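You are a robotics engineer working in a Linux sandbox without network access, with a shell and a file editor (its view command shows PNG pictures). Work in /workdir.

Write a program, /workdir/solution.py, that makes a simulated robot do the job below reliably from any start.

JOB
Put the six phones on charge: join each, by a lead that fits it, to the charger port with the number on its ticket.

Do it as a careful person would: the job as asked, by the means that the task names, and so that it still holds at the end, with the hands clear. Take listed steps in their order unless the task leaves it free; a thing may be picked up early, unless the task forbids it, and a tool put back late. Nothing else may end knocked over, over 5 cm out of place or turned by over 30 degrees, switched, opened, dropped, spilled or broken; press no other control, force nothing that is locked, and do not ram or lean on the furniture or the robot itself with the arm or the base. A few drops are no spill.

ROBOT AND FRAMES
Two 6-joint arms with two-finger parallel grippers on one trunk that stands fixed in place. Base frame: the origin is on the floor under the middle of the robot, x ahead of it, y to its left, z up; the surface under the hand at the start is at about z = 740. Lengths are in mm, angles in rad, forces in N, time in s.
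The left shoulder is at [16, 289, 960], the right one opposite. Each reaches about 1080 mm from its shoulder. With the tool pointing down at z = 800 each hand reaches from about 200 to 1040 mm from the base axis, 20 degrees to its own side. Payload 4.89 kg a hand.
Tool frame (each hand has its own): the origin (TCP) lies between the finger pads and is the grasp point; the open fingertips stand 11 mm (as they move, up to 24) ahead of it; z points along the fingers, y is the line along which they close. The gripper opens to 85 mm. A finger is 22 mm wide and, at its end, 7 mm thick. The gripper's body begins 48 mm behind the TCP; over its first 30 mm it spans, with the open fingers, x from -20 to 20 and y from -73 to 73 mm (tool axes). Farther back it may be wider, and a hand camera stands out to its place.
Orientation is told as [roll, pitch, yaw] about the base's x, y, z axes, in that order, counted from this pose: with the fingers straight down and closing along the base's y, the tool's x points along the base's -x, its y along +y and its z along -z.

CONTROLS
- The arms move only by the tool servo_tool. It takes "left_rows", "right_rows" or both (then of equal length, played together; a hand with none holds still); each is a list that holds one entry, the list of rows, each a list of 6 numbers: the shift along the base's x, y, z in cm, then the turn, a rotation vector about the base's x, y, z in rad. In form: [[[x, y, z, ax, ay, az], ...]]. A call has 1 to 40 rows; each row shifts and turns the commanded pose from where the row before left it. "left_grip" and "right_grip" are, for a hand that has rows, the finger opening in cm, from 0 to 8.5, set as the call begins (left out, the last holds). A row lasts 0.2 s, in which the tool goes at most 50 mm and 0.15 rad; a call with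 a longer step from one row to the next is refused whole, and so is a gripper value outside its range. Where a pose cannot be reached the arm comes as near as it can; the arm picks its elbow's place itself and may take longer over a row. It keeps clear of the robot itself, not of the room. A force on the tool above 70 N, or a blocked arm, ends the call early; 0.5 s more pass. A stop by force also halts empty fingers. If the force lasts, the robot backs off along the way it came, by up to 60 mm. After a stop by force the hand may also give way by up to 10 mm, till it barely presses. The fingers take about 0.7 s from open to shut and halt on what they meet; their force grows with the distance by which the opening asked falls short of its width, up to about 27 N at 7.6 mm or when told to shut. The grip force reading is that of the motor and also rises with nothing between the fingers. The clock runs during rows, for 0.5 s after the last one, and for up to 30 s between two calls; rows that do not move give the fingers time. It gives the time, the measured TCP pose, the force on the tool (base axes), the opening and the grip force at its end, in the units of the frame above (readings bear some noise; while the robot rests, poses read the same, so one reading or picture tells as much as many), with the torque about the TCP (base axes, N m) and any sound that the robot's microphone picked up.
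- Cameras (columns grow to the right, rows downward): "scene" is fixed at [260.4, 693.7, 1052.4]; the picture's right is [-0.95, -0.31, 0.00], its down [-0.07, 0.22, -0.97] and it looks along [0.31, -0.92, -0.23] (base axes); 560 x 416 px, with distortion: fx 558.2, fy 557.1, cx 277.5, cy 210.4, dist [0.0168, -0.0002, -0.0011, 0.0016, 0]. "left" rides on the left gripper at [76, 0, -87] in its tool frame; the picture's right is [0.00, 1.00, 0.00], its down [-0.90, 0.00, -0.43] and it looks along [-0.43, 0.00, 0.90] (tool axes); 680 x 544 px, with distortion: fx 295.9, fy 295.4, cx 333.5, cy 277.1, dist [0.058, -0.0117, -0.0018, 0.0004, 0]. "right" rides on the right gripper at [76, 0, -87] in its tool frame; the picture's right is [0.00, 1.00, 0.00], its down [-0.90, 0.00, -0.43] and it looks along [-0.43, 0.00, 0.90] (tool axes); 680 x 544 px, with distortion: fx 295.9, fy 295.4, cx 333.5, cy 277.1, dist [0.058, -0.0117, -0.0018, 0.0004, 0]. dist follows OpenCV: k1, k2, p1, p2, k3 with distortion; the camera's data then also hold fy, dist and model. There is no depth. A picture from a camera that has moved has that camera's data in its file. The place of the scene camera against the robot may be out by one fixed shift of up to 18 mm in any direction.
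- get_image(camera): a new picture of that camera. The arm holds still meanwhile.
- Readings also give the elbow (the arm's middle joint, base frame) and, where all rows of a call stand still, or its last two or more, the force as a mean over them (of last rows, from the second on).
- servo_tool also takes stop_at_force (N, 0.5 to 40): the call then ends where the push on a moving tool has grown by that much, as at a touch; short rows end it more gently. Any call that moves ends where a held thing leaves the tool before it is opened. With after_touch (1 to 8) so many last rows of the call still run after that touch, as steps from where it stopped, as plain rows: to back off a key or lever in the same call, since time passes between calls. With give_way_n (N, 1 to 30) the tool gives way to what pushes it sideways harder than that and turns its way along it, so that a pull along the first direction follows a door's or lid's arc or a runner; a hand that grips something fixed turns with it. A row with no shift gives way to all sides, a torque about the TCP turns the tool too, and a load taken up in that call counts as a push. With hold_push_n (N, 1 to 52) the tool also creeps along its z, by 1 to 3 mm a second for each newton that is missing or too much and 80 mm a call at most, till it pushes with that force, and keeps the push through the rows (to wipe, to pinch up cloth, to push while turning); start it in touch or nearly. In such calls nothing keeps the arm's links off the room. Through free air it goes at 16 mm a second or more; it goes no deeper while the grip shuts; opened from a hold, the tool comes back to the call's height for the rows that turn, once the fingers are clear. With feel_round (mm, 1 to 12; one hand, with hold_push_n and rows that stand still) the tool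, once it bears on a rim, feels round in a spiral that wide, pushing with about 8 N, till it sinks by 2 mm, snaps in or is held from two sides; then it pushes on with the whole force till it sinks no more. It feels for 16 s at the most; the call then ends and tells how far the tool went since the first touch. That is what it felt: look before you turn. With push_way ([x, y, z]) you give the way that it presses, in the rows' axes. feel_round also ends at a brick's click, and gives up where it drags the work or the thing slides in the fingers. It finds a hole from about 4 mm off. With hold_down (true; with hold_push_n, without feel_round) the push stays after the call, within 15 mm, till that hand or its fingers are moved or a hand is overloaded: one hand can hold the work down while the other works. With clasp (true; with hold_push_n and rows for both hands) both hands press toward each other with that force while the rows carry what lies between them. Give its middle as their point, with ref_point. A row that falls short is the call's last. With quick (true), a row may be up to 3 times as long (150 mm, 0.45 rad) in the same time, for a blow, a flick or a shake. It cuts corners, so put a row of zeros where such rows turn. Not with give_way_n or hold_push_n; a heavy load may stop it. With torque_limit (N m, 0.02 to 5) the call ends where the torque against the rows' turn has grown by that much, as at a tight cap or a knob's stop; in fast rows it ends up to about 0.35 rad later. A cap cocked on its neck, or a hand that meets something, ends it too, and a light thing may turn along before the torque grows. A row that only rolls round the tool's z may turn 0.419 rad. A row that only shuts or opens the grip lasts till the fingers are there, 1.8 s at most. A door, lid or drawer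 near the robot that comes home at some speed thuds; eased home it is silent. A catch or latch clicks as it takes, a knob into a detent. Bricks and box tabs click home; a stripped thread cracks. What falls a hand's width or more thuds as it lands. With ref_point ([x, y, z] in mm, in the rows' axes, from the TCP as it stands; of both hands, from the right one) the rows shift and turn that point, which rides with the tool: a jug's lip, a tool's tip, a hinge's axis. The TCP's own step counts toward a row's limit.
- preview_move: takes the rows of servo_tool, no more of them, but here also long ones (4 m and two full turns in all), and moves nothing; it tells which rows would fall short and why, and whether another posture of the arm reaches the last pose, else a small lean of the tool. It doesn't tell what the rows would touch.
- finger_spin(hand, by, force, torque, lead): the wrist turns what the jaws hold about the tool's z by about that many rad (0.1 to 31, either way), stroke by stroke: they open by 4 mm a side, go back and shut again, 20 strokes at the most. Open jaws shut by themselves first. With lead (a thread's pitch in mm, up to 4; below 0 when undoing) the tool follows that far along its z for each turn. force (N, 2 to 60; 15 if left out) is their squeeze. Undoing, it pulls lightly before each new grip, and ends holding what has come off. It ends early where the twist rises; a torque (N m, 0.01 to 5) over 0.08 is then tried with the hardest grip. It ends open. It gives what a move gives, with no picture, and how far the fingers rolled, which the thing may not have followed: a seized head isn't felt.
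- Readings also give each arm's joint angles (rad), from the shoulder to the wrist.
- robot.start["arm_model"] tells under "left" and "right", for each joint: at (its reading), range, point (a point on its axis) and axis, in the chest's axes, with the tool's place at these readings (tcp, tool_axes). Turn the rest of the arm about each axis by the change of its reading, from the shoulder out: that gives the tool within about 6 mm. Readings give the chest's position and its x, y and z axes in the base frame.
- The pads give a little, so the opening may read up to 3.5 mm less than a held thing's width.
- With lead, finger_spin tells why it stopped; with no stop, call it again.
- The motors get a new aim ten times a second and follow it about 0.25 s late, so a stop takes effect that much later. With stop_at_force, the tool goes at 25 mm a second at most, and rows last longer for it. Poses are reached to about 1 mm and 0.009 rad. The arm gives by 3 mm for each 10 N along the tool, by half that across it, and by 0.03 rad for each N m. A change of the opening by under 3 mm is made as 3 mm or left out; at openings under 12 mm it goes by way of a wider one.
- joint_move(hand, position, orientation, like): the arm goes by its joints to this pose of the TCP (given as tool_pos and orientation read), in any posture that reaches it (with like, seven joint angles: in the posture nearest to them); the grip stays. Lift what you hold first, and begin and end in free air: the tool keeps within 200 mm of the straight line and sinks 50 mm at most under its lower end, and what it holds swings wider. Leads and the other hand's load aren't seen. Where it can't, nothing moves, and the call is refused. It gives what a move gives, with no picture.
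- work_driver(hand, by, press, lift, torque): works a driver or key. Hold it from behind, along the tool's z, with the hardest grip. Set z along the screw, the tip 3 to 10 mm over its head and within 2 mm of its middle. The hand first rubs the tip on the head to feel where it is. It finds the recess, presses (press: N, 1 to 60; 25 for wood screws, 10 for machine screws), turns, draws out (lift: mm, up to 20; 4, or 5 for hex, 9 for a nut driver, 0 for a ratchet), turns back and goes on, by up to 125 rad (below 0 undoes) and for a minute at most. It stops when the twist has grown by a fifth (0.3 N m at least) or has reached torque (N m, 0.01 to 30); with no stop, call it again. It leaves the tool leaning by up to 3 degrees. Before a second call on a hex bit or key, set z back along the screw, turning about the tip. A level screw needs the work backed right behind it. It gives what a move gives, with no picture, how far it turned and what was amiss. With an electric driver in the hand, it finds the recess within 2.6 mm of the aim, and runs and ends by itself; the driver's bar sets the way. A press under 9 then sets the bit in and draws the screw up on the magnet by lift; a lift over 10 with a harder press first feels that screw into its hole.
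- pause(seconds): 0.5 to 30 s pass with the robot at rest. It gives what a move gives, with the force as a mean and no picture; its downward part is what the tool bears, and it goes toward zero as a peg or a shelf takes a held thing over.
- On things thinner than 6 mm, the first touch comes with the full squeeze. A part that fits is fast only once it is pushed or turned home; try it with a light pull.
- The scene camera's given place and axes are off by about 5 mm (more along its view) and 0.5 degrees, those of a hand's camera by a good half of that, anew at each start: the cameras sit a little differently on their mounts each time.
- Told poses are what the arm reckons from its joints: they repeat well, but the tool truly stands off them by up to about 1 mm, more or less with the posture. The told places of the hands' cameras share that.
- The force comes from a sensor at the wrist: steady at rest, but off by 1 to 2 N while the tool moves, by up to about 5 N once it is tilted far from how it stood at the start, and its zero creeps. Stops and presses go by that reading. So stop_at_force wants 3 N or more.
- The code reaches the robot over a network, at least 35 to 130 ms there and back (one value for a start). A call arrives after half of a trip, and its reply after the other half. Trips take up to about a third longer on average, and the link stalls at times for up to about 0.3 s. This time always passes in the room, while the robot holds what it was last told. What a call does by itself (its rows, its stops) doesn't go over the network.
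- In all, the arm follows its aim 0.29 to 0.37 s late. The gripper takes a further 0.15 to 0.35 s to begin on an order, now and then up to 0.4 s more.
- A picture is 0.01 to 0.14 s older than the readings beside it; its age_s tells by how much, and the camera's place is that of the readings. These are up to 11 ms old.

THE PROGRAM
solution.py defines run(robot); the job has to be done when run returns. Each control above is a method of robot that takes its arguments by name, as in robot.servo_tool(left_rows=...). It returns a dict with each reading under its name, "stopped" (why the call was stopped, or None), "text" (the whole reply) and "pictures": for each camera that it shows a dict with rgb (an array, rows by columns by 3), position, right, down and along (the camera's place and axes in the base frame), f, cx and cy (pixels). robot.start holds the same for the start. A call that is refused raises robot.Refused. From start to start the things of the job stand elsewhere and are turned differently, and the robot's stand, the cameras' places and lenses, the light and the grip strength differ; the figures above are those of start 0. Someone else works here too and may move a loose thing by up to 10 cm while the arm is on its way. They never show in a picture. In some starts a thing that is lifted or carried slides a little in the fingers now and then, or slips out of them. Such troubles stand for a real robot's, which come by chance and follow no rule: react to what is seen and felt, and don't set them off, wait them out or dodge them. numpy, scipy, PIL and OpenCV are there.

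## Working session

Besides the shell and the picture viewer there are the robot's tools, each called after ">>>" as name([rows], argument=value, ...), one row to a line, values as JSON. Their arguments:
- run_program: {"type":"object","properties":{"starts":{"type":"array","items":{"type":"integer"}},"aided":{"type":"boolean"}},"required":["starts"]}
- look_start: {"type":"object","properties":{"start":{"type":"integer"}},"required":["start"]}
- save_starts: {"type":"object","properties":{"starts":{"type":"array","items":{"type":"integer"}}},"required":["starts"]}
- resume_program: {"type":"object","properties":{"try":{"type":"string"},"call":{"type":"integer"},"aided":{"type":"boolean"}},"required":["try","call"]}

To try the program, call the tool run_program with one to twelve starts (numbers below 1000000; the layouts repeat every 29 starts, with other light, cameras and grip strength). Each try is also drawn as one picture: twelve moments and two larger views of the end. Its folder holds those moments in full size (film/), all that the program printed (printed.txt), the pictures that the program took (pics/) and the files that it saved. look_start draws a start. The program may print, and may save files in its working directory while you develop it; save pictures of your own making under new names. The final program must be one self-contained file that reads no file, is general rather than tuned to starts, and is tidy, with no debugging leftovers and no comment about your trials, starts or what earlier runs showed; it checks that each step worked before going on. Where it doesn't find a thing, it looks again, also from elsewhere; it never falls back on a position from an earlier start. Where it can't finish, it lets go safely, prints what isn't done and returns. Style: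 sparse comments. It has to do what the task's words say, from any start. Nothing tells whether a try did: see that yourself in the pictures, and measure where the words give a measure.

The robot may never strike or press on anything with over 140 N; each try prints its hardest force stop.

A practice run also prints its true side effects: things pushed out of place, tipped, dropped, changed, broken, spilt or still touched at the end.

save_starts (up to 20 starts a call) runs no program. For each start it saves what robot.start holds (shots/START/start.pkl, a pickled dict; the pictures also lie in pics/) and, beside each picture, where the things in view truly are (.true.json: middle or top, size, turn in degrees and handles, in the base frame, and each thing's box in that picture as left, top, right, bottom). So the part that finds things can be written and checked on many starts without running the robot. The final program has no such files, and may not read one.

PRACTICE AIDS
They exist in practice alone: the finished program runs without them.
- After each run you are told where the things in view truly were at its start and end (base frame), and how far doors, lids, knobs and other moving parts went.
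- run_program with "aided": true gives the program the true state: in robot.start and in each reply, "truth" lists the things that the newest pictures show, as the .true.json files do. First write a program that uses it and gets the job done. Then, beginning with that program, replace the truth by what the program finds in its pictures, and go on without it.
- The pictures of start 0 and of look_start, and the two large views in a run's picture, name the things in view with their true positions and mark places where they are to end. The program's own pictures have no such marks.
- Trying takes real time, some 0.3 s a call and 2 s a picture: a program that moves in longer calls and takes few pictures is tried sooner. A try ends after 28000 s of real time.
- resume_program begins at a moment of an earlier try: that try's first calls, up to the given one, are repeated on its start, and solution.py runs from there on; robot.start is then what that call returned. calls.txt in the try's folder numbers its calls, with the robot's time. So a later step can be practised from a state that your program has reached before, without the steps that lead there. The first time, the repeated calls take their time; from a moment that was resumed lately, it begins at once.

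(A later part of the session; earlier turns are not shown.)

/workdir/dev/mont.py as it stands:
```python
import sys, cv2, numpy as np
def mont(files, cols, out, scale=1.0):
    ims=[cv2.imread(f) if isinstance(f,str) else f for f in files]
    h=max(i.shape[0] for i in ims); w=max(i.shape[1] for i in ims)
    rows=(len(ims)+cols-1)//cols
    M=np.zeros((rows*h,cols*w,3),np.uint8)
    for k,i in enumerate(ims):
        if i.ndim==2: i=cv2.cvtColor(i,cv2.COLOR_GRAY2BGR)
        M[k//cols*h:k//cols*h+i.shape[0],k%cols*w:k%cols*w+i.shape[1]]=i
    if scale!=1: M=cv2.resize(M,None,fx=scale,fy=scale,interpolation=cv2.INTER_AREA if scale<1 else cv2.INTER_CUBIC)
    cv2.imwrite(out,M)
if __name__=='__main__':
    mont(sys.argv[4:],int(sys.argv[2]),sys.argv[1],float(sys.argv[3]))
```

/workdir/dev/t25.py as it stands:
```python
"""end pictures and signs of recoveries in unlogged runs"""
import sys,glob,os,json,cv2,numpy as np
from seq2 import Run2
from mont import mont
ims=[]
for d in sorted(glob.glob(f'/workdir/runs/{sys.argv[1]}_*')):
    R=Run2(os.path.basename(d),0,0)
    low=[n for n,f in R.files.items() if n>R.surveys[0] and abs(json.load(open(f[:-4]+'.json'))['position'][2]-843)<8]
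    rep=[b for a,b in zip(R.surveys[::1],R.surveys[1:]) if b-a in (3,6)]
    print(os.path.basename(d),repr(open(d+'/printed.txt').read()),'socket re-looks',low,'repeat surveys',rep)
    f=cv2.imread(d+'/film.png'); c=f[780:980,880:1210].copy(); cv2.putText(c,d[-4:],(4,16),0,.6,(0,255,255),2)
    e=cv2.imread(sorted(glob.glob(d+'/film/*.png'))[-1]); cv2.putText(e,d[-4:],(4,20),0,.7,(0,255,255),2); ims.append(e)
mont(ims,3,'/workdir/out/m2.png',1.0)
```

View /workdir/out/m2.png

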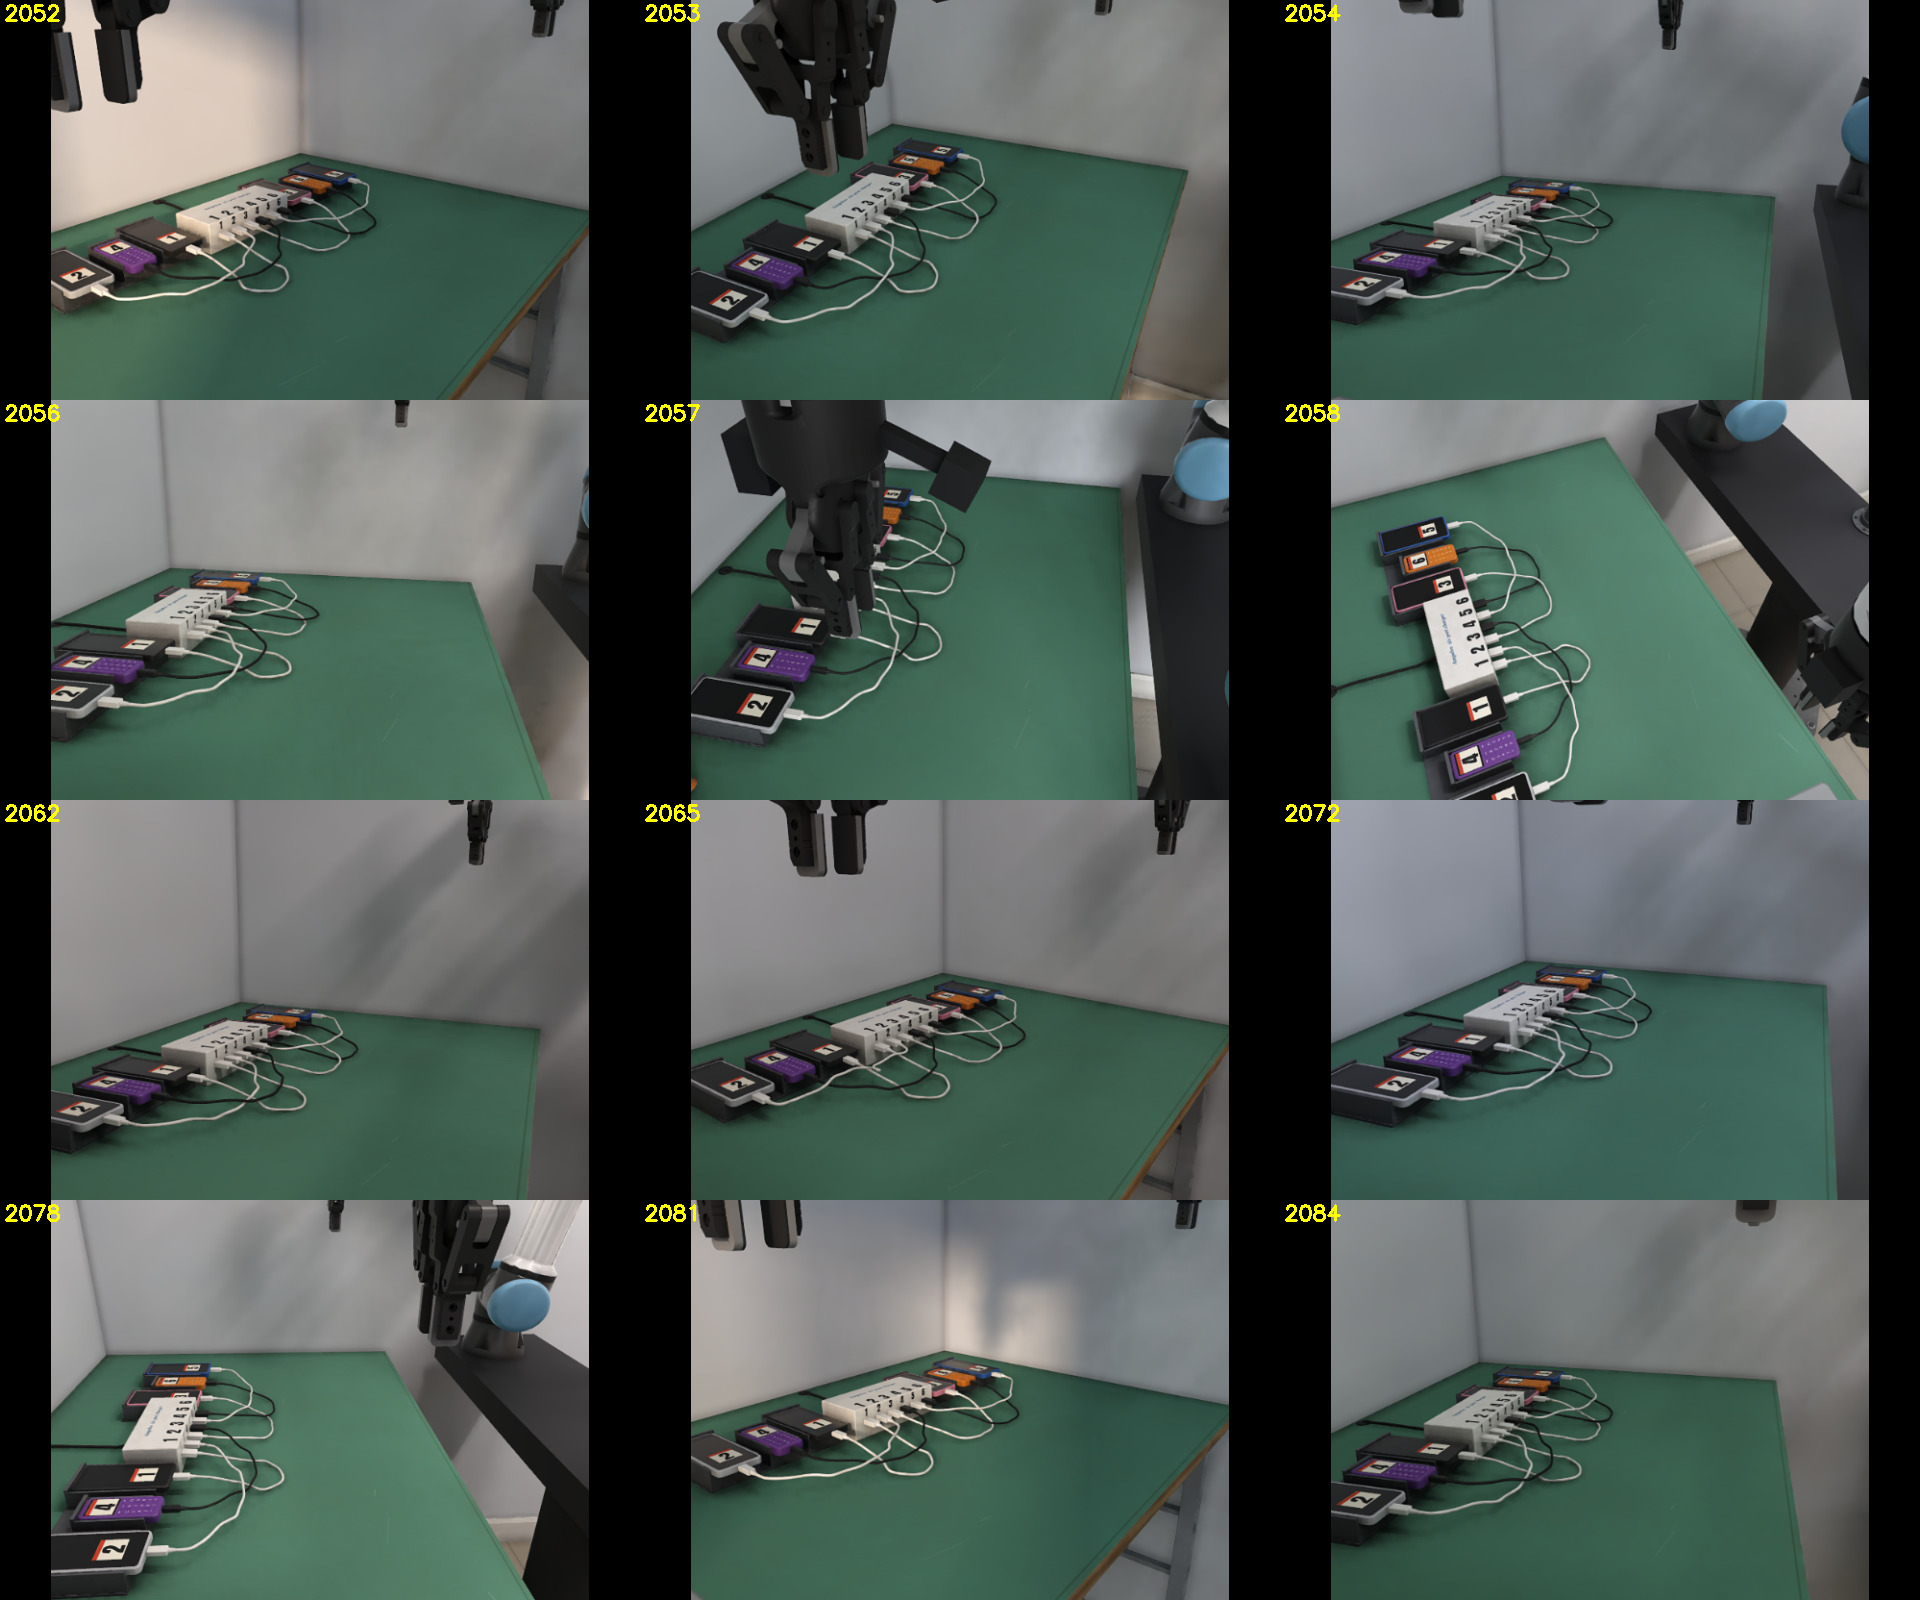

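View /workdir/out/m1.png

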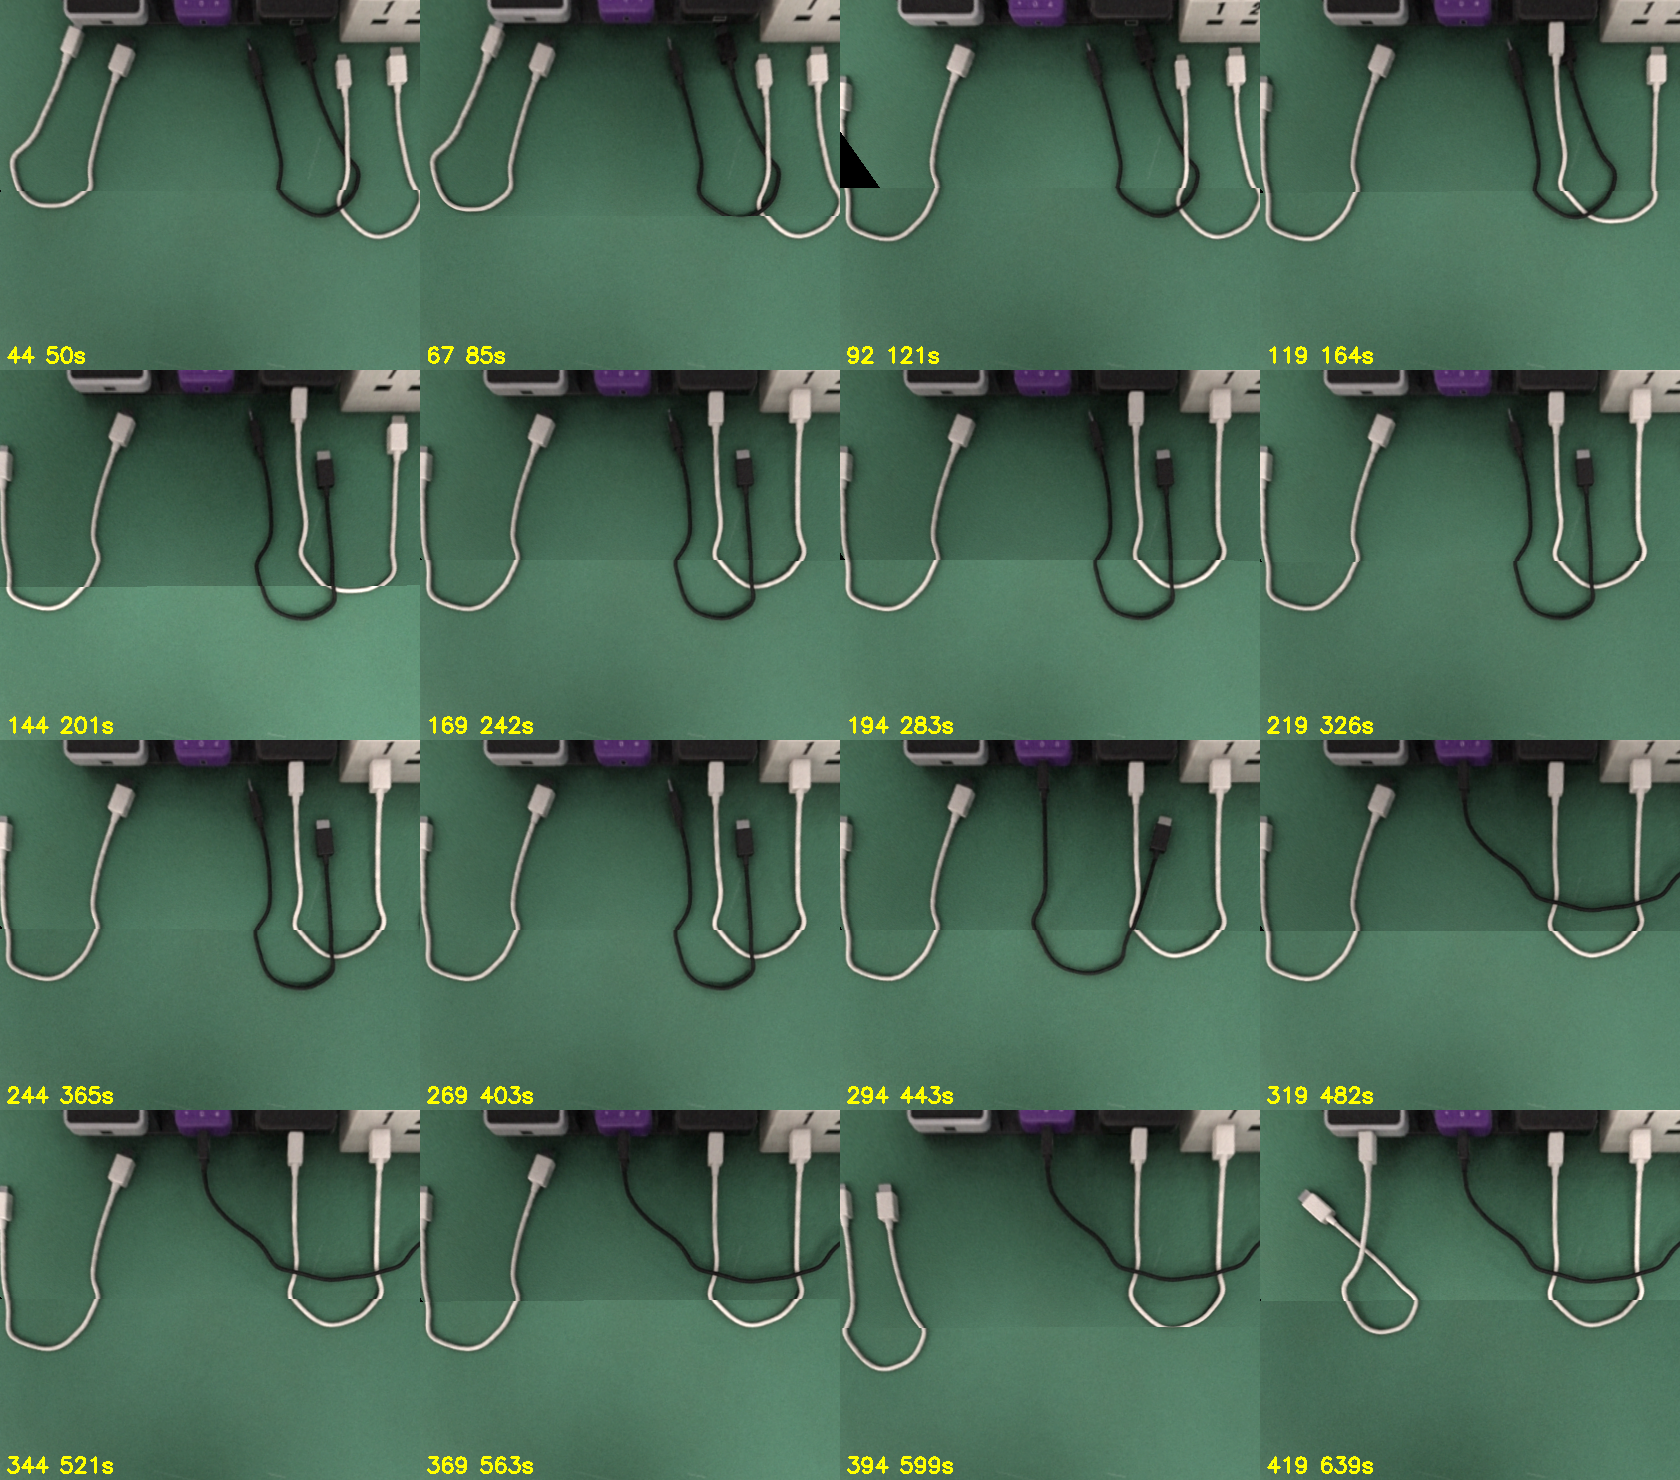

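```bash
cd /workdir/dev; sed -n 232,316p ../runs/042_start2053/calls.txt | awk '{printf "%s:%s%s ", $1,$2,($4=="get_image"?"*":"")}'; echo; python seq2.py 042_start2053 779 -70 -300 260 | tail -1;  python seq2.py 042_start2053 779 -70 -300 260 6 7 8 9 10 11 12 13 14 >/dev/null
```

```text
232:374.2 233:375.1 234:377.6 235:378.6 236:380.5 237:382.2 238:387.2 239:388.1 240:390.7 241:391.6 242:393.6 243:395.1 244:400.0 245:401.0 246:403.5 247:404.4 248:406.6 249:408.1 250:413.1 251:414.0 252:416.6 253:417.5 254:419.4 255:421.2 256:426.1 257:427.0 258:429.0 259:430.9 260:435.9 261:436.8 262:439.3 263:440.3 264:442.4 265:443.6 266:448.5 267:449.4 268:452.0 269:452.9 270:455.0 271:456.2 272:460.9 273:461.8 274:464.0 275:464.9 276:467.1 277:468.4 278:473.3 279:474.3 280:476.4 281:477.4 282:479.5 283:480.6 284:485.6 285:486.5 286:488.6 287:489.8 288:491.9 289:493.0 290:498.0 291:498.9 292:500.8 293:501.8 294:504.1 295:505.3 296:510.2 297:511.1 298:513.1 299:514.0 300:516.4 301:518.5 302:521.1 303:523.2 304:524.5 305:526.6 306:528.1 307:530.4 308:530.4* 309:531.6 310:531.6* 311:532.8 312:532.8* 313:534.0 314:536.9 315:536.9* 316:537.0* 
[44, 67, 92, 119, 144, 167, 192, 319, 344, 369, 394, 419, 442, 465, 490, 515, 540, 565, 588, 613]
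```

View /workdir/out/m1.png

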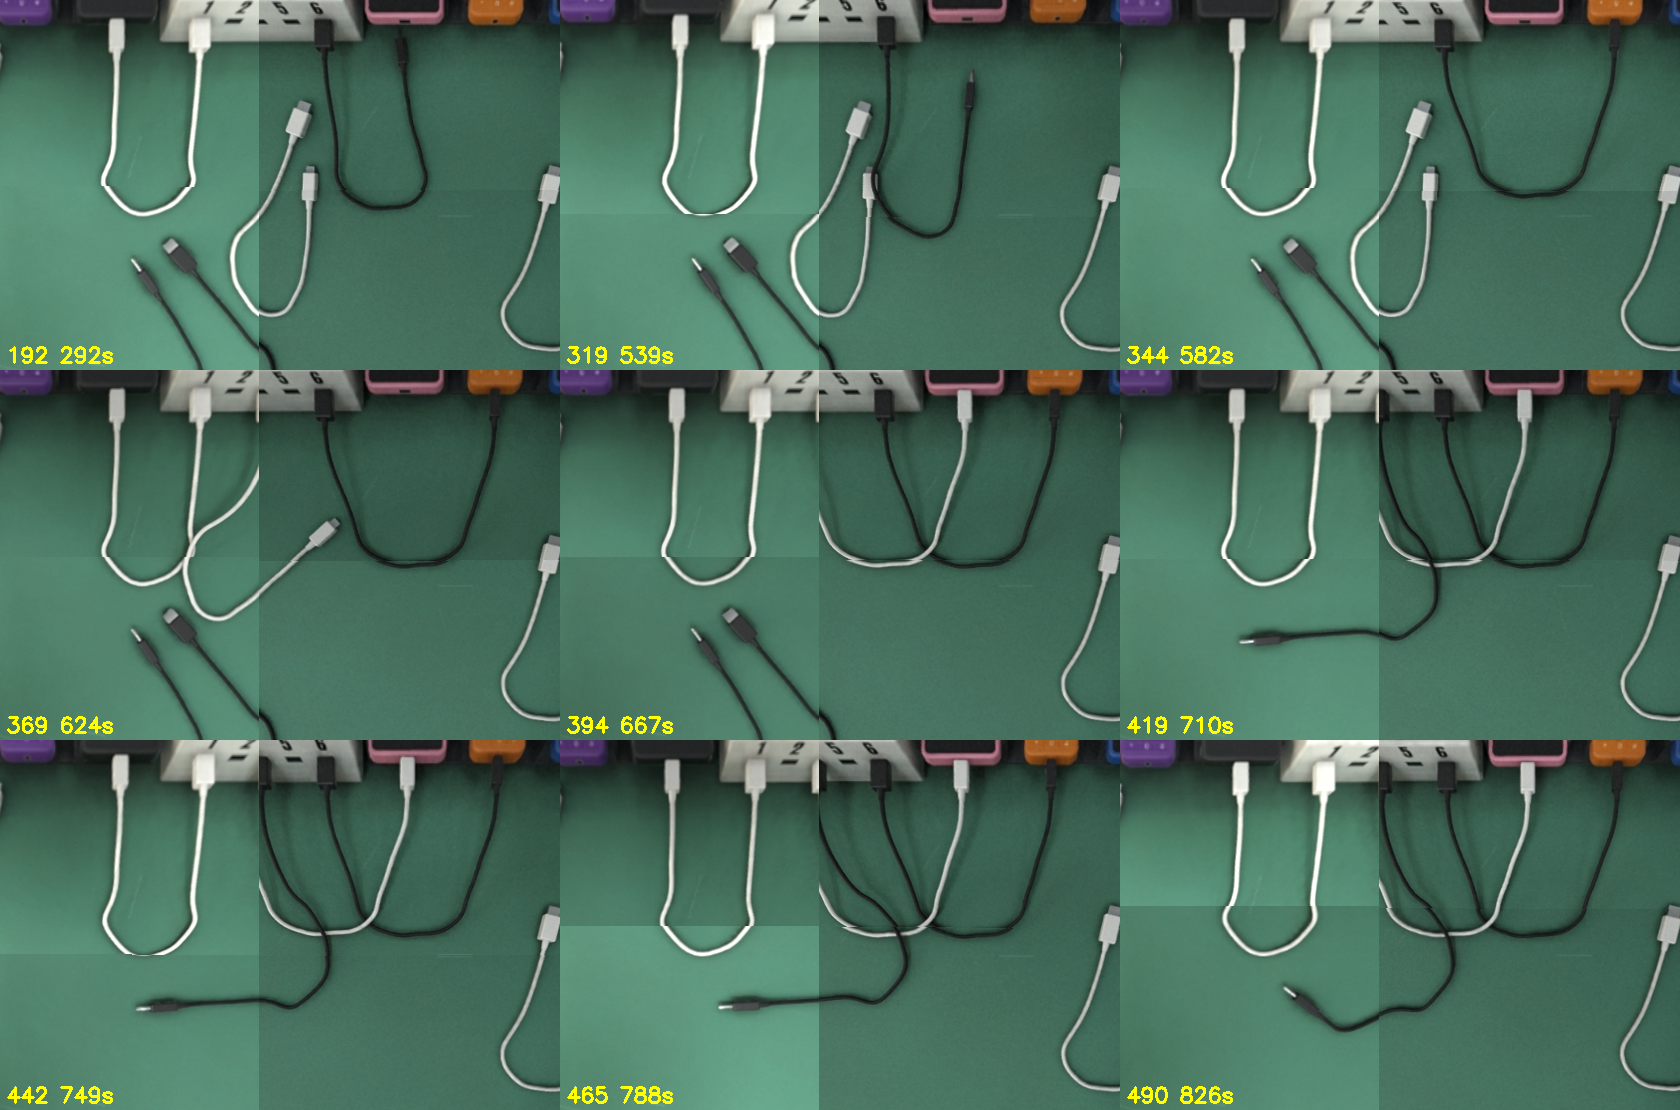

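>>> run_program(starts=[2088,2089,2090,2092,2095,2096,2097,2098,2099,2100,2106,2109], aided=false)

```text
start 2088: the program ran to its end; ended at 783 s after 469 calls; force stops 0; side effects: none; picture: runs/043_start2088/film.png
truly, at the start (base frame, mm): white charging lead middle [518.0, 189.0, 742.0]; wide plug middle [620.0, 177.0, 744.0], turned -82.0 degrees; small flat plug middle [612.0, 228.0, 744.0], turned -82.0 degrees; black charging lead middle [567.0, 97.0, 742.0]; wide plug middle [666.0, 69.0, 744.0], turned -92.0 degrees; round pin plug middle [670.0, 121.0, 744.0], turned -92.0 degrees; white charging lead middle [507.0, -86.0, 742.0]; wide plug middle [605.0, -63.0, 744.0], turned -62.0 degrees; small flat plug middle [582.0, -14.0, 744.0], turned -60.0 degrees; white charging lead middle [482.0, -106.0, 744.0]; wide plug middle [590.0, -120.0, 745.0], turned -107.0 degrees; small flat plug middle [556.0, -161.0, 744.0], turned -106.0 degrees; black charging lead middle [530.0, -173.0, 744.0]; wide plug middle [628.0, -191.0, 744.0], turned -112.0 degrees; round pin plug middle [611.0, -240.0, 744.0], turned -112.0 degrees; white charging lead middle [541.0, -376.0, 742.0]
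truly, at the end (base frame, mm): white charging lead middle [594.0, 61.0, 765.0]; wide plug middle [665.0, -74.0, 772.0], turned -92.0 degrees; small flat plug middle [664.0, 195.0, 772.0], turned -90.0 degrees; black charging lead middle [585.0, -11.0, 761.0]; wide plug middle [665.0, -134.0, 771.0], turned -93.0 degrees; round pin plug middle [668.0, 110.0, 772.0], turned -90.0 degrees; white charging lead middle [567.0, -6.0, 755.0]; wide plug middle [665.0, -45.0, 771.0], turned -90.0 degrees; small flat plug middle [664.0, 28.0, 772.0], turned -90.0 degrees; white charging lead middle [572.0, -186.0, 755.0]; wide plug middle [665.0, -105.0, 771.0], turned -90.0 degrees; small flat plug middle [664.0, -267.0, 772.0], turned -90.0 degrees; black charging lead middle [573.0, -268.0, 754.0]; wide plug middle [665.0, -195.0, 771.0], turned -88.0 degrees; round pin plug middle [668.0, -349.0, 772.0], turned -90.0 degrees; white charging lead middle [596.0, -299.0, 765.0]

start 2089: the program ran to its end; ended at 2328 s after 1400 calls; force stops 4, the hardest at 100 N; side effects: none; picture: runs/043_start2089/film.png
truly, at the start (base frame, mm): white charging lead middle [613.0, 202.0, 742.0]; wide plug middle [713.0, 229.0, 744.0], turned -60.0 degrees; small flat plug middle [686.0, 274.0, 744.0], turned -60.0 degrees; black charging lead middle [545.0, 79.0, 742.0]; wide plug middle [642.0, 44.0, 744.0], turned -96.0 degrees; round pin plug middle [650.0, 95.0, 744.0], turned -96.0 degrees; white charging lead middle [574.0, -74.0, 742.0]; wide plug middle [677.0, -68.0, 744.0], turned -72.0 degrees; small flat plug middle [660.0, -19.0, 744.0], turned -72.0 degrees; white charging lead middle [643.0, -101.0, 744.0]; wide plug middle [745.0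, -67.0, 744.0], turned -107.0 degrees; small flat plug middle [729.0, -117.0, 744.0], turned -107.0 degrees; black charging lead middle [620.0, -322.0, 742.0]; wide plug middle [702.0, -260.0, 744.0], turned -67.0 degrees; round pin plug middle [724.0, -307.0, 744.0], turned -67.0 degrees; white charging lead middle [515.0, -362.0, 743.0]
truly, at the end (base frame, mm): white charging lead middle [694.0, 111.0, 765.0]; wide plug middle [765.0, -24.0, 771.0], turned -92.0 degrees; small flat plug middle [764.0, 244.0, 772.0], turned -90.0 degrees; black charging lead middle [685.0, 42.0, 762.0]; wide plug middle [765.0, -84.0, 772.0], turned -92.0 degrees; round pin plug middle [768.0, 160.0, 772.0], turned -89.0 degrees; white charging lead middle [667.0, 43.0, 755.0]; wide plug middle [765.0, 5.0, 772.0], turned -90.0 degrees; small flat plug middle [764.0, 78.0, 772.0], turned -90.0 degrees; white charging lead middle [684.0, -124.0, 755.0]; wide plug middle [765.0, -55.0, 771.0], turned -90.0 degrees; small flat plug middle [763.0, -215.0, 772.0], turned -98.0 degrees; black charging lead middle [694.0, -115.0, 768.0]; wide plug middle [764.0, -145.0, 772.0], turned -90.0 degrees; round pin plug middle [680.0, -154.0, 748.0], turned -126.0 degrees; white charging lead middle [692.0, -246.0, 761.0]
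Phone 6 is not on charge.

start 2090: the program ran to its end; ended at 869 s after 512 calls; force stops 0; side effects: none; picture: runs/043_start2090/film.png
truly, at the start (base frame, mm): white charging lead middle [542.0, 242.0, 742.0]; wide plug middle [610.0, 164.0, 744.0], turned -124.0 degrees; small flat plug middle [638.0, 208.0, 744.0], turned -124.0 degrees; black charging lead middle [668.0, 53.0, 742.0]; wide plug middle [770.0, 42.0, 744.0], turned -82.0 degrees; round pin plug middle [765.0, 94.0, 744.0], turned -82.0 degrees; white charging lead middle [603.0, -109.0, 742.0]; wide plug middle [706.0, -103.0, 744.0], turned -72.0 degrees; small flat plug middle [689.0, -54.0, 744.0], turned -72.0 degrees; white charging lead middle [572.0, -193.0, 742.0]; wide plug middle [671.0, -164.0, 744.0], turned -89.0 degrees; small flat plug middle [670.0, -216.0, 744.0], turned -89.0 degrees; black charging lead middle [647.0, -245.0, 742.0]; wide plug middle [750.0, -221.0, 744.0], turned -119.0 degrees; round pin plug middle [727.0, -267.0, 744.0], turned -119.0 degrees; white charging lead middle [620.0, -465.0, 742.0]
truly, at the end (base frame, mm): white charging lead middle [694.0, 63.0, 765.0]; wide plug middle [765.0, -74.0, 771.0], turned -93.0 degrees; small flat plug middle [764.0, 194.0, 772.0], turned -90.0 degrees; black charging lead middle [686.0, -9.0, 762.0]; wide plug middle [765.0, -134.0, 772.0], turned -92.0 degrees; round pin plug middle [768.0, 110.0, 772.0], turned -89.0 degrees; white charging lead middle [667.0, -10.0, 755.0]; wide plug middle [765.0, -45.0, 771.0], turned -90.0 degrees; small flat plug middle [764.0, 28.0, 772.0], turned -90.0 degrees; white charging lead middle [673.0, -184.0, 754.0]; wide plug middle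 [765.0, -105.0, 771.0], turned -90.0 degrees; small flat plug middle [764.0, -267.0, 772.0], turned -90.0 degrees; black charging lead middle [679.0, -292.0, 755.0]; wide plug middle [765.0, -195.0, 772.0], turned -88.0 degrees; round pin plug middle [768.0, -349.0, 772.0], turned -90.0 degrees; white charging lead middle [696.0, -299.0, 763.0]

start 2092: the program ran to its end; ended at 897 s after 511 calls; force stops 0; side effects: none; picture: runs/043_start2092/film.png
truly, at the start (base frame, mm): white charging lead middle [565.0, 253.0, 742.0]; wide plug middle [660.0, 214.0, 744.0], turned -98.0 degrees; small flat plug middle [666.0, 265.0, 744.0], turned -98.0 degrees; black charging lead middle [540.0, 79.0, 742.0]; wide plug middle [643.0, 74.0, 744.0], turned -78.0 degrees; round pin plug middle [634.0, 126.0, 744.0], turned -78.0 degrees; white charging lead middle [613.0, 26.0, 744.0]; wide plug middle [701.0, -2.0, 744.0], turned -110.0 degrees; small flat plug middle [718.0, 47.0, 744.0], turned -110.0 degrees; white charging lead middle [631.0, -44.0, 742.0]; wide plug middle [732.0, -56.0, 744.0], turned -111.0 degrees; small flat plug middle [712.0, -104.0, 744.0], turned -111.0 degrees; black charging lead middle [553.0, -161.0, 742.0]; wide plug middle [654.0, -143.0, 744.0], turned -94.0 degrees; round pin plug middle [652.0, -195.0, 744.0], turned -94.0 degrees; white charging lead middle [646.0, -415.0, 742.0]
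truly, at the end (base frame, mm): white charging lead middle [694.0, 111.0, 765.0]; wide plug middle [765.0, -24.0, 772.0], turned -92.0 degrees; small flat plug middle [764.0, 245.0, 772.0], turned -90.0 degrees; black charging lead middle [686.0, 40.0, 762.0]; wide plug middle [765.0, -84.0, 771.0], turned -92.0 degrees; round pin plug middle [768.0, 160.0, 772.0], turned -90.0 degrees; white charging lead middle [672.0, 17.0, 756.0]; wide plug middle [765.0, 5.0, 772.0], turned -90.0 degrees; small flat plug middle [764.0, 79.0, 772.0], turned -90.0 degrees; white charging lead middle [673.0, -131.0, 755.0]; wide plug middle [765.0, -55.0, 771.0], turned -90.0 degrees; small flat plug middle [764.0, -217.0, 772.0], turned -90.0 degrees; black charging lead middle [672.0, -221.0, 754.0]; wide plug middle [765.0, -145.0, 772.0], turned -88.0 degrees; round pin plug middle [768.0, -300.0, 772.0], turned -90.0 degrees; white charging lead middle [696.0, -250.0, 764.0]

start 2095: the program ran to its end; ended at 847 s after 496 calls; force stops 0; side effects: none; picture: runs/043_start2095/film.png
truly, at the start (base frame, mm): white charging lead middle [496.0, 308.0, 742.0]; wide plug middle [581.0, 250.0, 744.0], turned -110.0 degrees; small flat plug middle [597.0, 300.0, 744.0], turned -110.0 degrees; black charging lead middle [571.0, 113.0, 742.0]; wide plug middle [667.0, 149.0, 744.0], turned -55.0 degrees; round pin plug middle [639.0, 193.0, 744.0], turned -55.0 degrees; white charging lead middle [496.0, -23.0, 742.0]; wide plug middle [593.0, -57.0, 744.0], turned -95.0 degrees; small flat plug middle [596.0, -5.0, 744.0], turned -95.0 degrees; white charging lead middle [515.0, -143.0, 742.0]; wide plug middle [611.0, -108.0, 744.0], turned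 -85.0 degrees; small flat plug middle [614.0, -160.0, 744.0], turned -85.0 degrees; black charging lead middle [567.0, -261.0, 742.0]; wide plug middle [667.0, -240.0, 744.0], turned -93.0 degrees; round pin plug middle [667.0, -292.0, 744.0], turned -93.0 degrees; white charging lead middle [551.0, -350.0, 742.0]
truly, at the end (base frame, mm): white charging lead middle [594.0, 111.0, 766.0]; wide plug middle [665.0, -25.0, 771.0], turned -92.0 degrees; small flat plug middle [664.0, 245.0, 772.0], turned -90.0 degrees; black charging lead middle [585.0, 38.0, 762.0]; wide plug middle [665.0, -84.0, 772.0], turned -92.0 degrees; round pin plug middle [668.0, 159.0, 772.0], turned -89.0 degrees; white charging lead middle [567.0, 45.0, 755.0]; wide plug middle [665.0, 5.0, 772.0], turned -90.0 degrees; small flat plug middle [664.0, 78.0, 772.0], turned -90.0 degrees; white charging lead middle [573.0, -136.0, 755.0]; wide plug middle [665.0, -55.0, 771.0], turned -90.0 degrees; small flat plug middle [664.0, -218.0, 772.0], turned -90.0 degrees; black charging lead middle [571.0, -224.0, 755.0]; wide plug middle [665.0, -146.0, 772.0], turned -87.0 degrees; round pin plug middle [668.0, -300.0, 772.0], turned -90.0 degrees; white charging lead middle [596.0, -250.0, 765.0]

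start 2096: the program ran to its end; ended at 930 s after 529 calls; force stops 0; side effects: none; picture: runs/043_start2096/film.png
truly, at the start (base frame, mm): white charging lead middle [515.0, 226.0, 742.0]; wide plug middle [614.0, 196.0, 744.0], turned -93.0 degrees; small flat plug middle [615.0, 248.0, 744.0], turned -93.0 degrees; black charging lead middle [581.0, 142.0, 742.0]; wide plug middle [678.0, 107.0, 744.0], turned -95.0 degrees; round pin plug middle [685.0, 158.0, 744.0], turned -95.0 degrees; white charging lead middle [592.0, -12.0, 743.0]; wide plug middle [695.0, -6.0, 745.0], turned -72.0 degrees; small flat plug middle [678.0, 43.0, 744.0], turned -72.0 degrees; white charging lead middle [603.0, -89.0, 744.0]; wide plug middle [705.0, -88.0, 744.0], turned -105.0 degrees; small flat plug middle [691.0, -138.0, 744.0], turned -105.0 degrees; black charging lead middle [600.0, -198.0, 742.0]; wide plug middle [701.0, -182.0, 744.0], turned -96.0 degrees; round pin plug middle [698.0, -234.0, 744.0], turned -96.0 degrees; white charging lead middle [578.0, -389.0, 742.0]
truly, at the end (base frame, mm): white charging lead middle [694.0, 112.0, 765.0]; wide plug middle [765.0, -24.0, 772.0], turned -93.0 degrees; small flat plug middle [764.0, 245.0, 772.0], turned -90.0 degrees; black charging lead middle [686.0, 38.0, 762.0]; wide plug middle [765.0, -84.0, 771.0], turned -92.0 degrees; round pin plug middle [768.0, 160.0, 772.0], turned -90.0 degrees; white charging lead middle [667.0, 37.0, 755.0]; wide plug middle [765.0, 5.0, 771.0], turned -90.0 degrees; small flat plug middle [764.0, 77.0, 772.0], turned -90.0 degrees; white charging lead middle [672.0, -135.0, 755.0]; wide plug middle [765.0, -55.0, 772.0], turned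 -90.0 degrees; small flat plug middle [764.0, -218.0, 772.0], turned -90.0 degrees; black charging lead middle [671.0, -222.0, 755.0]; wide plug middle [765.0, -145.0, 772.0], turned -88.0 degrees; round pin plug middle [768.0, -300.0, 772.0], turned -90.0 degrees; white charging lead middle [696.0, -250.0, 765.0]

start 2097: the program ran to its end; ended at 864 s after 488 calls; force stops 0; side effects: none; picture: runs/043_start2097/film.png
truly, at the start (base frame, mm): white charging lead middle [431.0, 287.0, 742.0]; wide plug middle [501.0, 212.0, 744.0], turned -122.0 degrees; small flat plug middle [528.0, 256.0, 744.0], turned -122.0 degrees; black charging lead middle [547.0, 165.0, 742.0]; wide plug middle [633.0, 133.0, 744.0], turned -113.0 degrees; round pin plug middle [656.0, 180.0, 744.0], turned -113.0 degrees; white charging lead middle [486.0, -47.0, 742.0]; wide plug middle [589.0, -45.0, 744.0], turned -74.0 degrees; small flat plug middle [574.0, 5.0, 744.0], turned -74.0 degrees; white charging lead middle [475.0, -158.0, 743.0]; wide plug middle [574.0, -114.0, 744.0], turned -79.0 degrees; small flat plug middle [566.0, -151.0, 745.0], turned -69.0 degrees; black charging lead middle [472.0, -187.0, 743.0]; wide plug middle [573.0, -220.0, 744.0], turned -120.0 degrees; round pin plug middle [539.0, -260.0, 744.0], turned -121.0 degrees; white charging lead middle [485.0, -393.0, 742.0]
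truly, at the end (base frame, mm): white charging lead middle [595.0, 108.0, 767.0]; wide plug middle [665.0, -25.0, 771.0], turned -90.0 degrees; small flat plug middle [664.0, 245.0, 772.0], turned -90.0 degrees; black charging lead middle [586.0, 35.0, 764.0]; wide plug middle [665.0, -85.0, 771.0], turned -91.0 degrees; round pin plug middle [668.0, 160.0, 772.0], turned -90.0 degrees; white charging lead middle [594.0, 20.0, 766.0]; wide plug middle [665.0, 5.0, 771.0], turned -90.0 degrees; small flat plug middle [664.0, 78.0, 772.0], turned -90.0 degrees; white charging lead middle [573.0, -131.0, 755.0]; wide plug middle [665.0, -55.0, 771.0], turned -90.0 degrees; small flat plug middle [664.0, -218.0, 772.0], turned -90.0 degrees; black charging lead middle [572.0, -223.0, 754.0]; wide plug middle [665.0, -145.0, 771.0], turned -90.0 degrees; round pin plug middle [668.0, -300.0, 772.0], turned -90.0 degrees; white charging lead middle [596.0, -250.0, 764.0]

start 2098: the program ran to its end; ended at 783 s after 440 calls; force stops 0; side effects: none; picture: runs/043_start2098/film.png
truly, at the start (base frame, mm): white charging lead middle [475.0, 251.0, 742.0]; wide plug middle [571.0, 214.0, 744.0], turned -97.0 degrees; small flat plug middle [576.0, 265.0, 744.0], turned -97.0 degrees; black charging lead middle [540.0, 64.0, 742.0]; wide plug middle [643.0, 62.0, 744.0], turned -76.0 degrees; round pin plug middle [634.0, 113.0, 744.0], turned -76.0 degrees; white charging lead middle [540.0, -43.0, 747.0]; wide plug middle [643.0, -38.0, 745.0], turned -70.0 degrees; small flat plug middle [625.0, 11.0, 744.0], turned -70.0 degrees; white charging lead middle [470.0, -56.0, 742.0]; wide plug middle [571.0, -70.0, 744.0], turned -113.0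 degrees; small flat plug middle [550.0, -118.0, 744.0], turned -112.0 degrees; black charging lead middle [556.0, -152.0, 742.0]; wide plug middle [646.0, -100.0, 744.0], turned -111.0 degrees; round pin plug middle [630.0, -149.0, 744.0], turned -111.0 degrees; white charging lead middle [444.0, -373.0, 742.0]
truly, at the end (base frame, mm): white charging lead middle [594.0, 111.0, 767.0]; wide plug middle [665.0, -24.0, 772.0], turned -93.0 degrees; small flat plug middle [664.0, 245.0, 772.0], turned -90.0 degrees; black charging lead middle [586.0, 41.0, 764.0]; wide plug middle [665.0, -85.0, 772.0], turned -92.0 degrees; round pin plug middle [668.0, 160.0, 772.0], turned -90.0 degrees; white charging lead middle [567.0, 44.0, 757.0]; wide plug middle [665.0, 5.0, 772.0], turned -90.0 degrees; small flat plug middle [664.0, 78.0, 772.0], turned -90.0 degrees; white charging lead middle [573.0, -135.0, 754.0]; wide plug middle [665.0, -55.0, 771.0], turned -90.0 degrees; small flat plug middle [664.0, -218.0, 772.0], turned -90.0 degrees; black charging lead middle [580.0, -245.0, 757.0]; wide plug middle [665.0, -145.0, 772.0], turned -89.0 degrees; round pin plug middle [668.0, -300.0, 772.0], turned -90.0 degrees; white charging lead middle [596.0, -251.0, 764.0]

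start 2099: the program ran to its end; ended at 935 s after 560 calls; force stops 0; side effects: none; picture: runs/043_start2099/film.png
truly, at the start (base frame, mm): white charging lead middle [612.0, 201.0, 742.0]; wide plug middle [692.0, 136.0, 744.0], turned -114.0 degrees; small flat plug middle [712.0, 184.0, 744.0], turned -114.0 degrees; black charging lead middle [594.0, 62.0, 742.0]; wide plug middle [690.0, 24.0, 744.0], turned -97.0 degrees; round pin plug middle [699.0, 76.0, 744.0], turned -97.0 degrees; white charging lead middle [517.0, -41.0, 742.0]; wide plug middle [610.0, -84.0, 744.0], turned -100.0 degrees; small flat plug middle [618.0, -33.0, 744.0], turned -100.0 degrees; white charging lead middle [574.0, -132.0, 744.0]; wide plug middle [677.0, -101.0, 744.0], turned -87.0 degrees; small flat plug middle [668.0, -156.0, 744.0], turned -86.0 degrees; black charging lead middle [598.0, -204.0, 744.0]; wide plug middle [696.0, -187.0, 745.0], turned -95.0 degrees; round pin plug middle [699.0, -240.0, 744.0], turned -97.0 degrees; white charging lead middle [539.0, -396.0, 742.0]
truly, at the end (base frame, mm): white charging lead middle [644.0, 61.0, 766.0]; wide plug middle [715.0, -74.0, 772.0], turned -93.0 degrees; small flat plug middle [714.0, 195.0, 772.0], turned -90.0 degrees; black charging lead middle [636.0, -10.0, 762.0]; wide plug middle [715.0, -134.0, 772.0], turned -93.0 degrees; round pin plug middle [718.0, 110.0, 772.0], turned -90.0 degrees; white charging lead middle [617.0, -9.0, 755.0]; wide plug middle [715.0, -45.0, 771.0], turned -90.0 degrees; small flat plug middle [714.0, 28.0, 772.0], turned -90.0 degrees; white charging lead middle [623.0, -182.0, 755.0]; wide plug middle [715.0, -104.0, 771.0],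 turned -90.0 degrees; small flat plug middle [714.0, -267.0, 772.0], turned -90.0 degrees; black charging lead middle [621.0, -269.0, 755.0]; wide plug middle [715.0, -195.0, 771.0], turned -89.0 degrees; round pin plug middle [718.0, -349.0, 772.0], turned -90.0 degrees; white charging lead middle [646.0, -300.0, 765.0]

start 2100: the program ran to its end; ended at 1013 s after 610 calls; force stops 0; side effects: none; picture: runs/043_start2100/film.png
truly, at the start (base frame, mm): white charging lead middle [630.0, 186.0, 742.0]; wide plug middle [729.0, 156.0, 744.0], turned -92.0 degrees; small flat plug middle [730.0, 208.0, 744.0], turned -92.0 degrees; black charging lead middle [653.0, 48.0, 742.0]; wide plug middle [756.0, 50.0, 744.0], turned -74.0 degrees; round pin plug middle [744.0, 101.0, 744.0], turned -74.0 degrees; white charging lead middle [618.0, -89.0, 742.0]; wide plug middle [710.0, -57.0, 744.0], turned -55.0 degrees; small flat plug middle [702.0, -32.0, 744.0], turned -67.0 degrees; white charging lead middle [706.0, -154.0, 742.0]; wide plug middle [804.0, -180.0, 744.0], turned -120.0 degrees; small flat plug middle [778.0, -225.0, 744.0], turned -120.0 degrees; black charging lead middle [718.0, -352.0, 742.0]; wide plug middle [789.0, -278.0, 744.0], turned -58.0 degrees; round pin plug middle [818.0, -321.0, 744.0], turned -58.0 degrees; white charging lead middle [635.0, -483.0, 742.0]
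truly, at the end (base frame, mm): white charging lead middle [744.0, 61.0, 765.0]; wide plug middle [815.0, -74.0, 772.0], turned -93.0 degrees; small flat plug middle [814.0, 195.0, 772.0], turned -90.0 degrees; black charging lead middle [736.0, -12.0, 761.0]; wide plug middle [815.0, -134.0, 772.0], turned -93.0 degrees; round pin plug middle [818.0, 110.0, 772.0], turned -90.0 degrees; white charging lead middle [717.0, -13.0, 755.0]; wide plug middle [815.0, -45.0, 771.0], turned -90.0 degrees; small flat plug middle [814.0, 28.0, 772.0], turned -90.0 degrees; white charging lead middle [723.0, -187.0, 754.0]; wide plug middle [815.0, -105.0, 771.0], turned -90.0 degrees; small flat plug middle [814.0, -268.0, 772.0], turned -90.0 degrees; black charging lead middle [721.0, -273.0, 755.0]; wide plug middle [815.0, -195.0, 772.0], turned -89.0 degrees; round pin plug middle [818.0, -350.0, 772.0], turned -90.0 degrees; white charging lead middle [746.0, -300.0, 764.0]

start 2106: the program ran to its end; ended at 1007 s after 562 calls; force stops 0; side effects: none; picture: runs/043_start2106/film.png
truly, at the start (base frame, mm): white charging lead middle [597.0, 146.0, 742.0]; wide plug middle [694.0, 112.0, 744.0], turned -95.0 degrees; small flat plug middle [698.0, 164.0, 744.0], turned -95.0 degrees; black charging lead middle [695.0, -15.0, 742.0]; wide plug middle [796.0, 5.0, 744.0], turned -64.0 degrees; round pin plug middle [776.0, 53.0, 744.0], turned -64.0 degrees; white charging lead middle [637.0, -149.0, 742.0]; wide plug middle [737.0, -173.0, 744.0], turned -89.0 degrees; small flat plug middle [735.0, -121.0, 744.0], turned -89.0 degrees; white charging lead middle [642.0, -248.0, 742.0]; wide plug middle [741.0, -221.0, 744.0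], turned -89.0 degrees; small flat plug middle [740.0, -273.0, 744.0], turned -89.0 degrees; black charging lead middle [648.0, -371.0, 742.0]; wide plug middle [731.0, -311.0, 744.0], turned -69.0 degrees; round pin plug middle [752.0, -359.0, 744.0], turned -69.0 degrees; white charging lead middle [672.0, -532.0, 742.0]
truly, at the end (base frame, mm): white charging lead middle [744.0, 11.0, 766.0]; wide plug middle [815.0, -124.0, 772.0], turned -92.0 degrees; small flat plug middle [814.0, 144.0, 772.0], turned -89.0 degrees; black charging lead middle [736.0, -61.0, 762.0]; wide plug middle [815.0, -184.0, 772.0], turned -92.0 degrees; round pin plug middle [818.0, 59.0, 772.0], turned -89.0 degrees; white charging lead middle [717.0, -59.0, 755.0]; wide plug middle [815.0, -95.0, 772.0], turned -90.0 degrees; small flat plug middle [814.0, -23.0, 772.0], turned -90.0 degrees; white charging lead middle [723.0, -237.0, 754.0]; wide plug middle [815.0, -155.0, 771.0], turned -90.0 degrees; small flat plug middle [814.0, -318.0, 772.0], turned -90.0 degrees; black charging lead middle [721.0, -325.0, 755.0]; wide plug middle [815.0, -246.0, 771.0], turned -87.0 degrees; round pin plug middle [818.0, -400.0, 772.0], turned -90.0 degrees; white charging lead middle [746.0, -350.0, 764.0]

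start 2109: the program ran to its end; ended at 824 s after 484 calls; force stops 0; side effects: none; picture: runs/043_start2109/film.png
truly, at the start (base frame, mm): white charging lead middle [606.0, 211.0, 742.0]; wide plug middle [707.0, 191.0, 744.0], turned -87.0 degrees; small flat plug middle [703.0, 243.0, 744.0], turned -87.0 degrees; black charging lead middle [608.0, 108.0, 742.0]; wide plug middle [706.0, 78.0, 744.0], turned -93.0 degrees; round pin plug middle [711.0, 130.0, 744.0], turned -93.0 degrees; white charging lead middle [631.0, -22.0, 742.0]; wide plug middle [726.0, -62.0, 744.0], turned -99.0 degrees; small flat plug middle [732.0, -11.0, 744.0], turned -99.0 degrees; white charging lead middle [607.0, -179.0, 742.0]; wide plug middle [689.0, -119.0, 744.0], turned -69.0 degrees; small flat plug middle [707.0, -168.0, 744.0], turned -69.0 degrees; black charging lead middle [628.0, -306.0, 742.0]; wide plug middle [711.0, -256.0, 744.0], turned -78.0 degrees; round pin plug middle [736.0, -302.0, 744.0], turned -75.0 degrees; white charging lead middle [609.0, -349.0, 744.0]
truly, at the end (base frame, mm): white charging lead middle [694.0, 112.0, 765.0]; wide plug middle [765.0, -24.0, 772.0], turned -93.0 degrees; small flat plug middle [764.0, 245.0, 772.0], turned -90.0 degrees; black charging lead middle [686.0, 41.0, 762.0]; wide plug middle [764.0, -84.0, 771.0], turned -93.0 degrees; round pin plug middle [768.0, 160.0, 772.0], turned -90.0 degrees; white charging lead middle [667.0, 41.0, 755.0]; wide plug middle [765.0, 5.0, 771.0], turned -90.0 degrees; small flat plug middle [764.0, 78.0, 772.0], turned -90.0 degrees; white charging lead middle [672.0, -136.0, 754.0]; wide plug middle [765.0, -55.0, 771.0], turned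 -90.0 degrees; small flat plug middle [764.0, -217.0, 772.0], turned -90.0 degrees; black charging lead middle [671.0, -223.0, 755.0]; wide plug middle [765.0, -145.0, 771.0], turned -88.0 degrees; round pin plug middle [768.0, -299.0, 772.0], turned -90.0 degrees; white charging lead middle [696.0, -250.0, 764.0]
```

```bash
cd /workdir/dev; python t25.py 043; python seq2.py 043_start2089 779 -70 -330 90 | tail -1; grep -v "servo_tool$\|get_image$" ../runs/043_start2089/calls.txt | head; python seq2.py 043_start2089 779 -70 -330 90 $(seq 0 15) >/dev/null; cp ../out/m1.png ../out/m3.png;  python seq2.py 043_start2089 779 -70 -330 90 $(seq 16 31) >/dev/null
```

```text
043_start2088 '' socket re-looks [] repeat surveys []
043_start2089 'Phone 6 is not on charge.\n' socket re-looks [507, 509, 511, 513, 515, 517, 519, 522, 524, 526, 528, 530, 532, 785, 787, 789, 926, 928, 930, 932, 934, 936, 938, 941, 943, 945, 947, 949, 951] repeat surveys []
043_start2090 '' socket re-looks [] repeat surveys []
043_start2092 '' socket re-looks [] repeat surveys []
043_start2095 '' socket re-looks [] repeat surveys []
043_start2096 '' socket re-looks [] repeat surveys []
043_start2097 '' socket re-looks [] repeat surveys []
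043_start2098 '' socket re-looks [] repeat surveys []
043_start2099 '' socket re-looks [] repeat surveys []
043_start2100 '' socket re-looks [] repeat surveys []
043_start2106 '' socket re-looks [] repeat surveys []
043_start2109 '' socket re-looks [] repeat surveys []
[44, 67, 90, 115, 140, 165, 190, 215, 240, 265, 290, 315, 338, 363, 388, 413, 436, 461, 486, 539, 564, 671, 796, 813, 830, 855, 880, 905, 958, 983, 1008, 1031, 1056, 1077, 1102, 1127, 1144, 1162, 1181, 1203, 1219, 1233, 1255, 1271, 1287, 1301, 1315, 1331, 1345, 1359, 1375, 1389]
```

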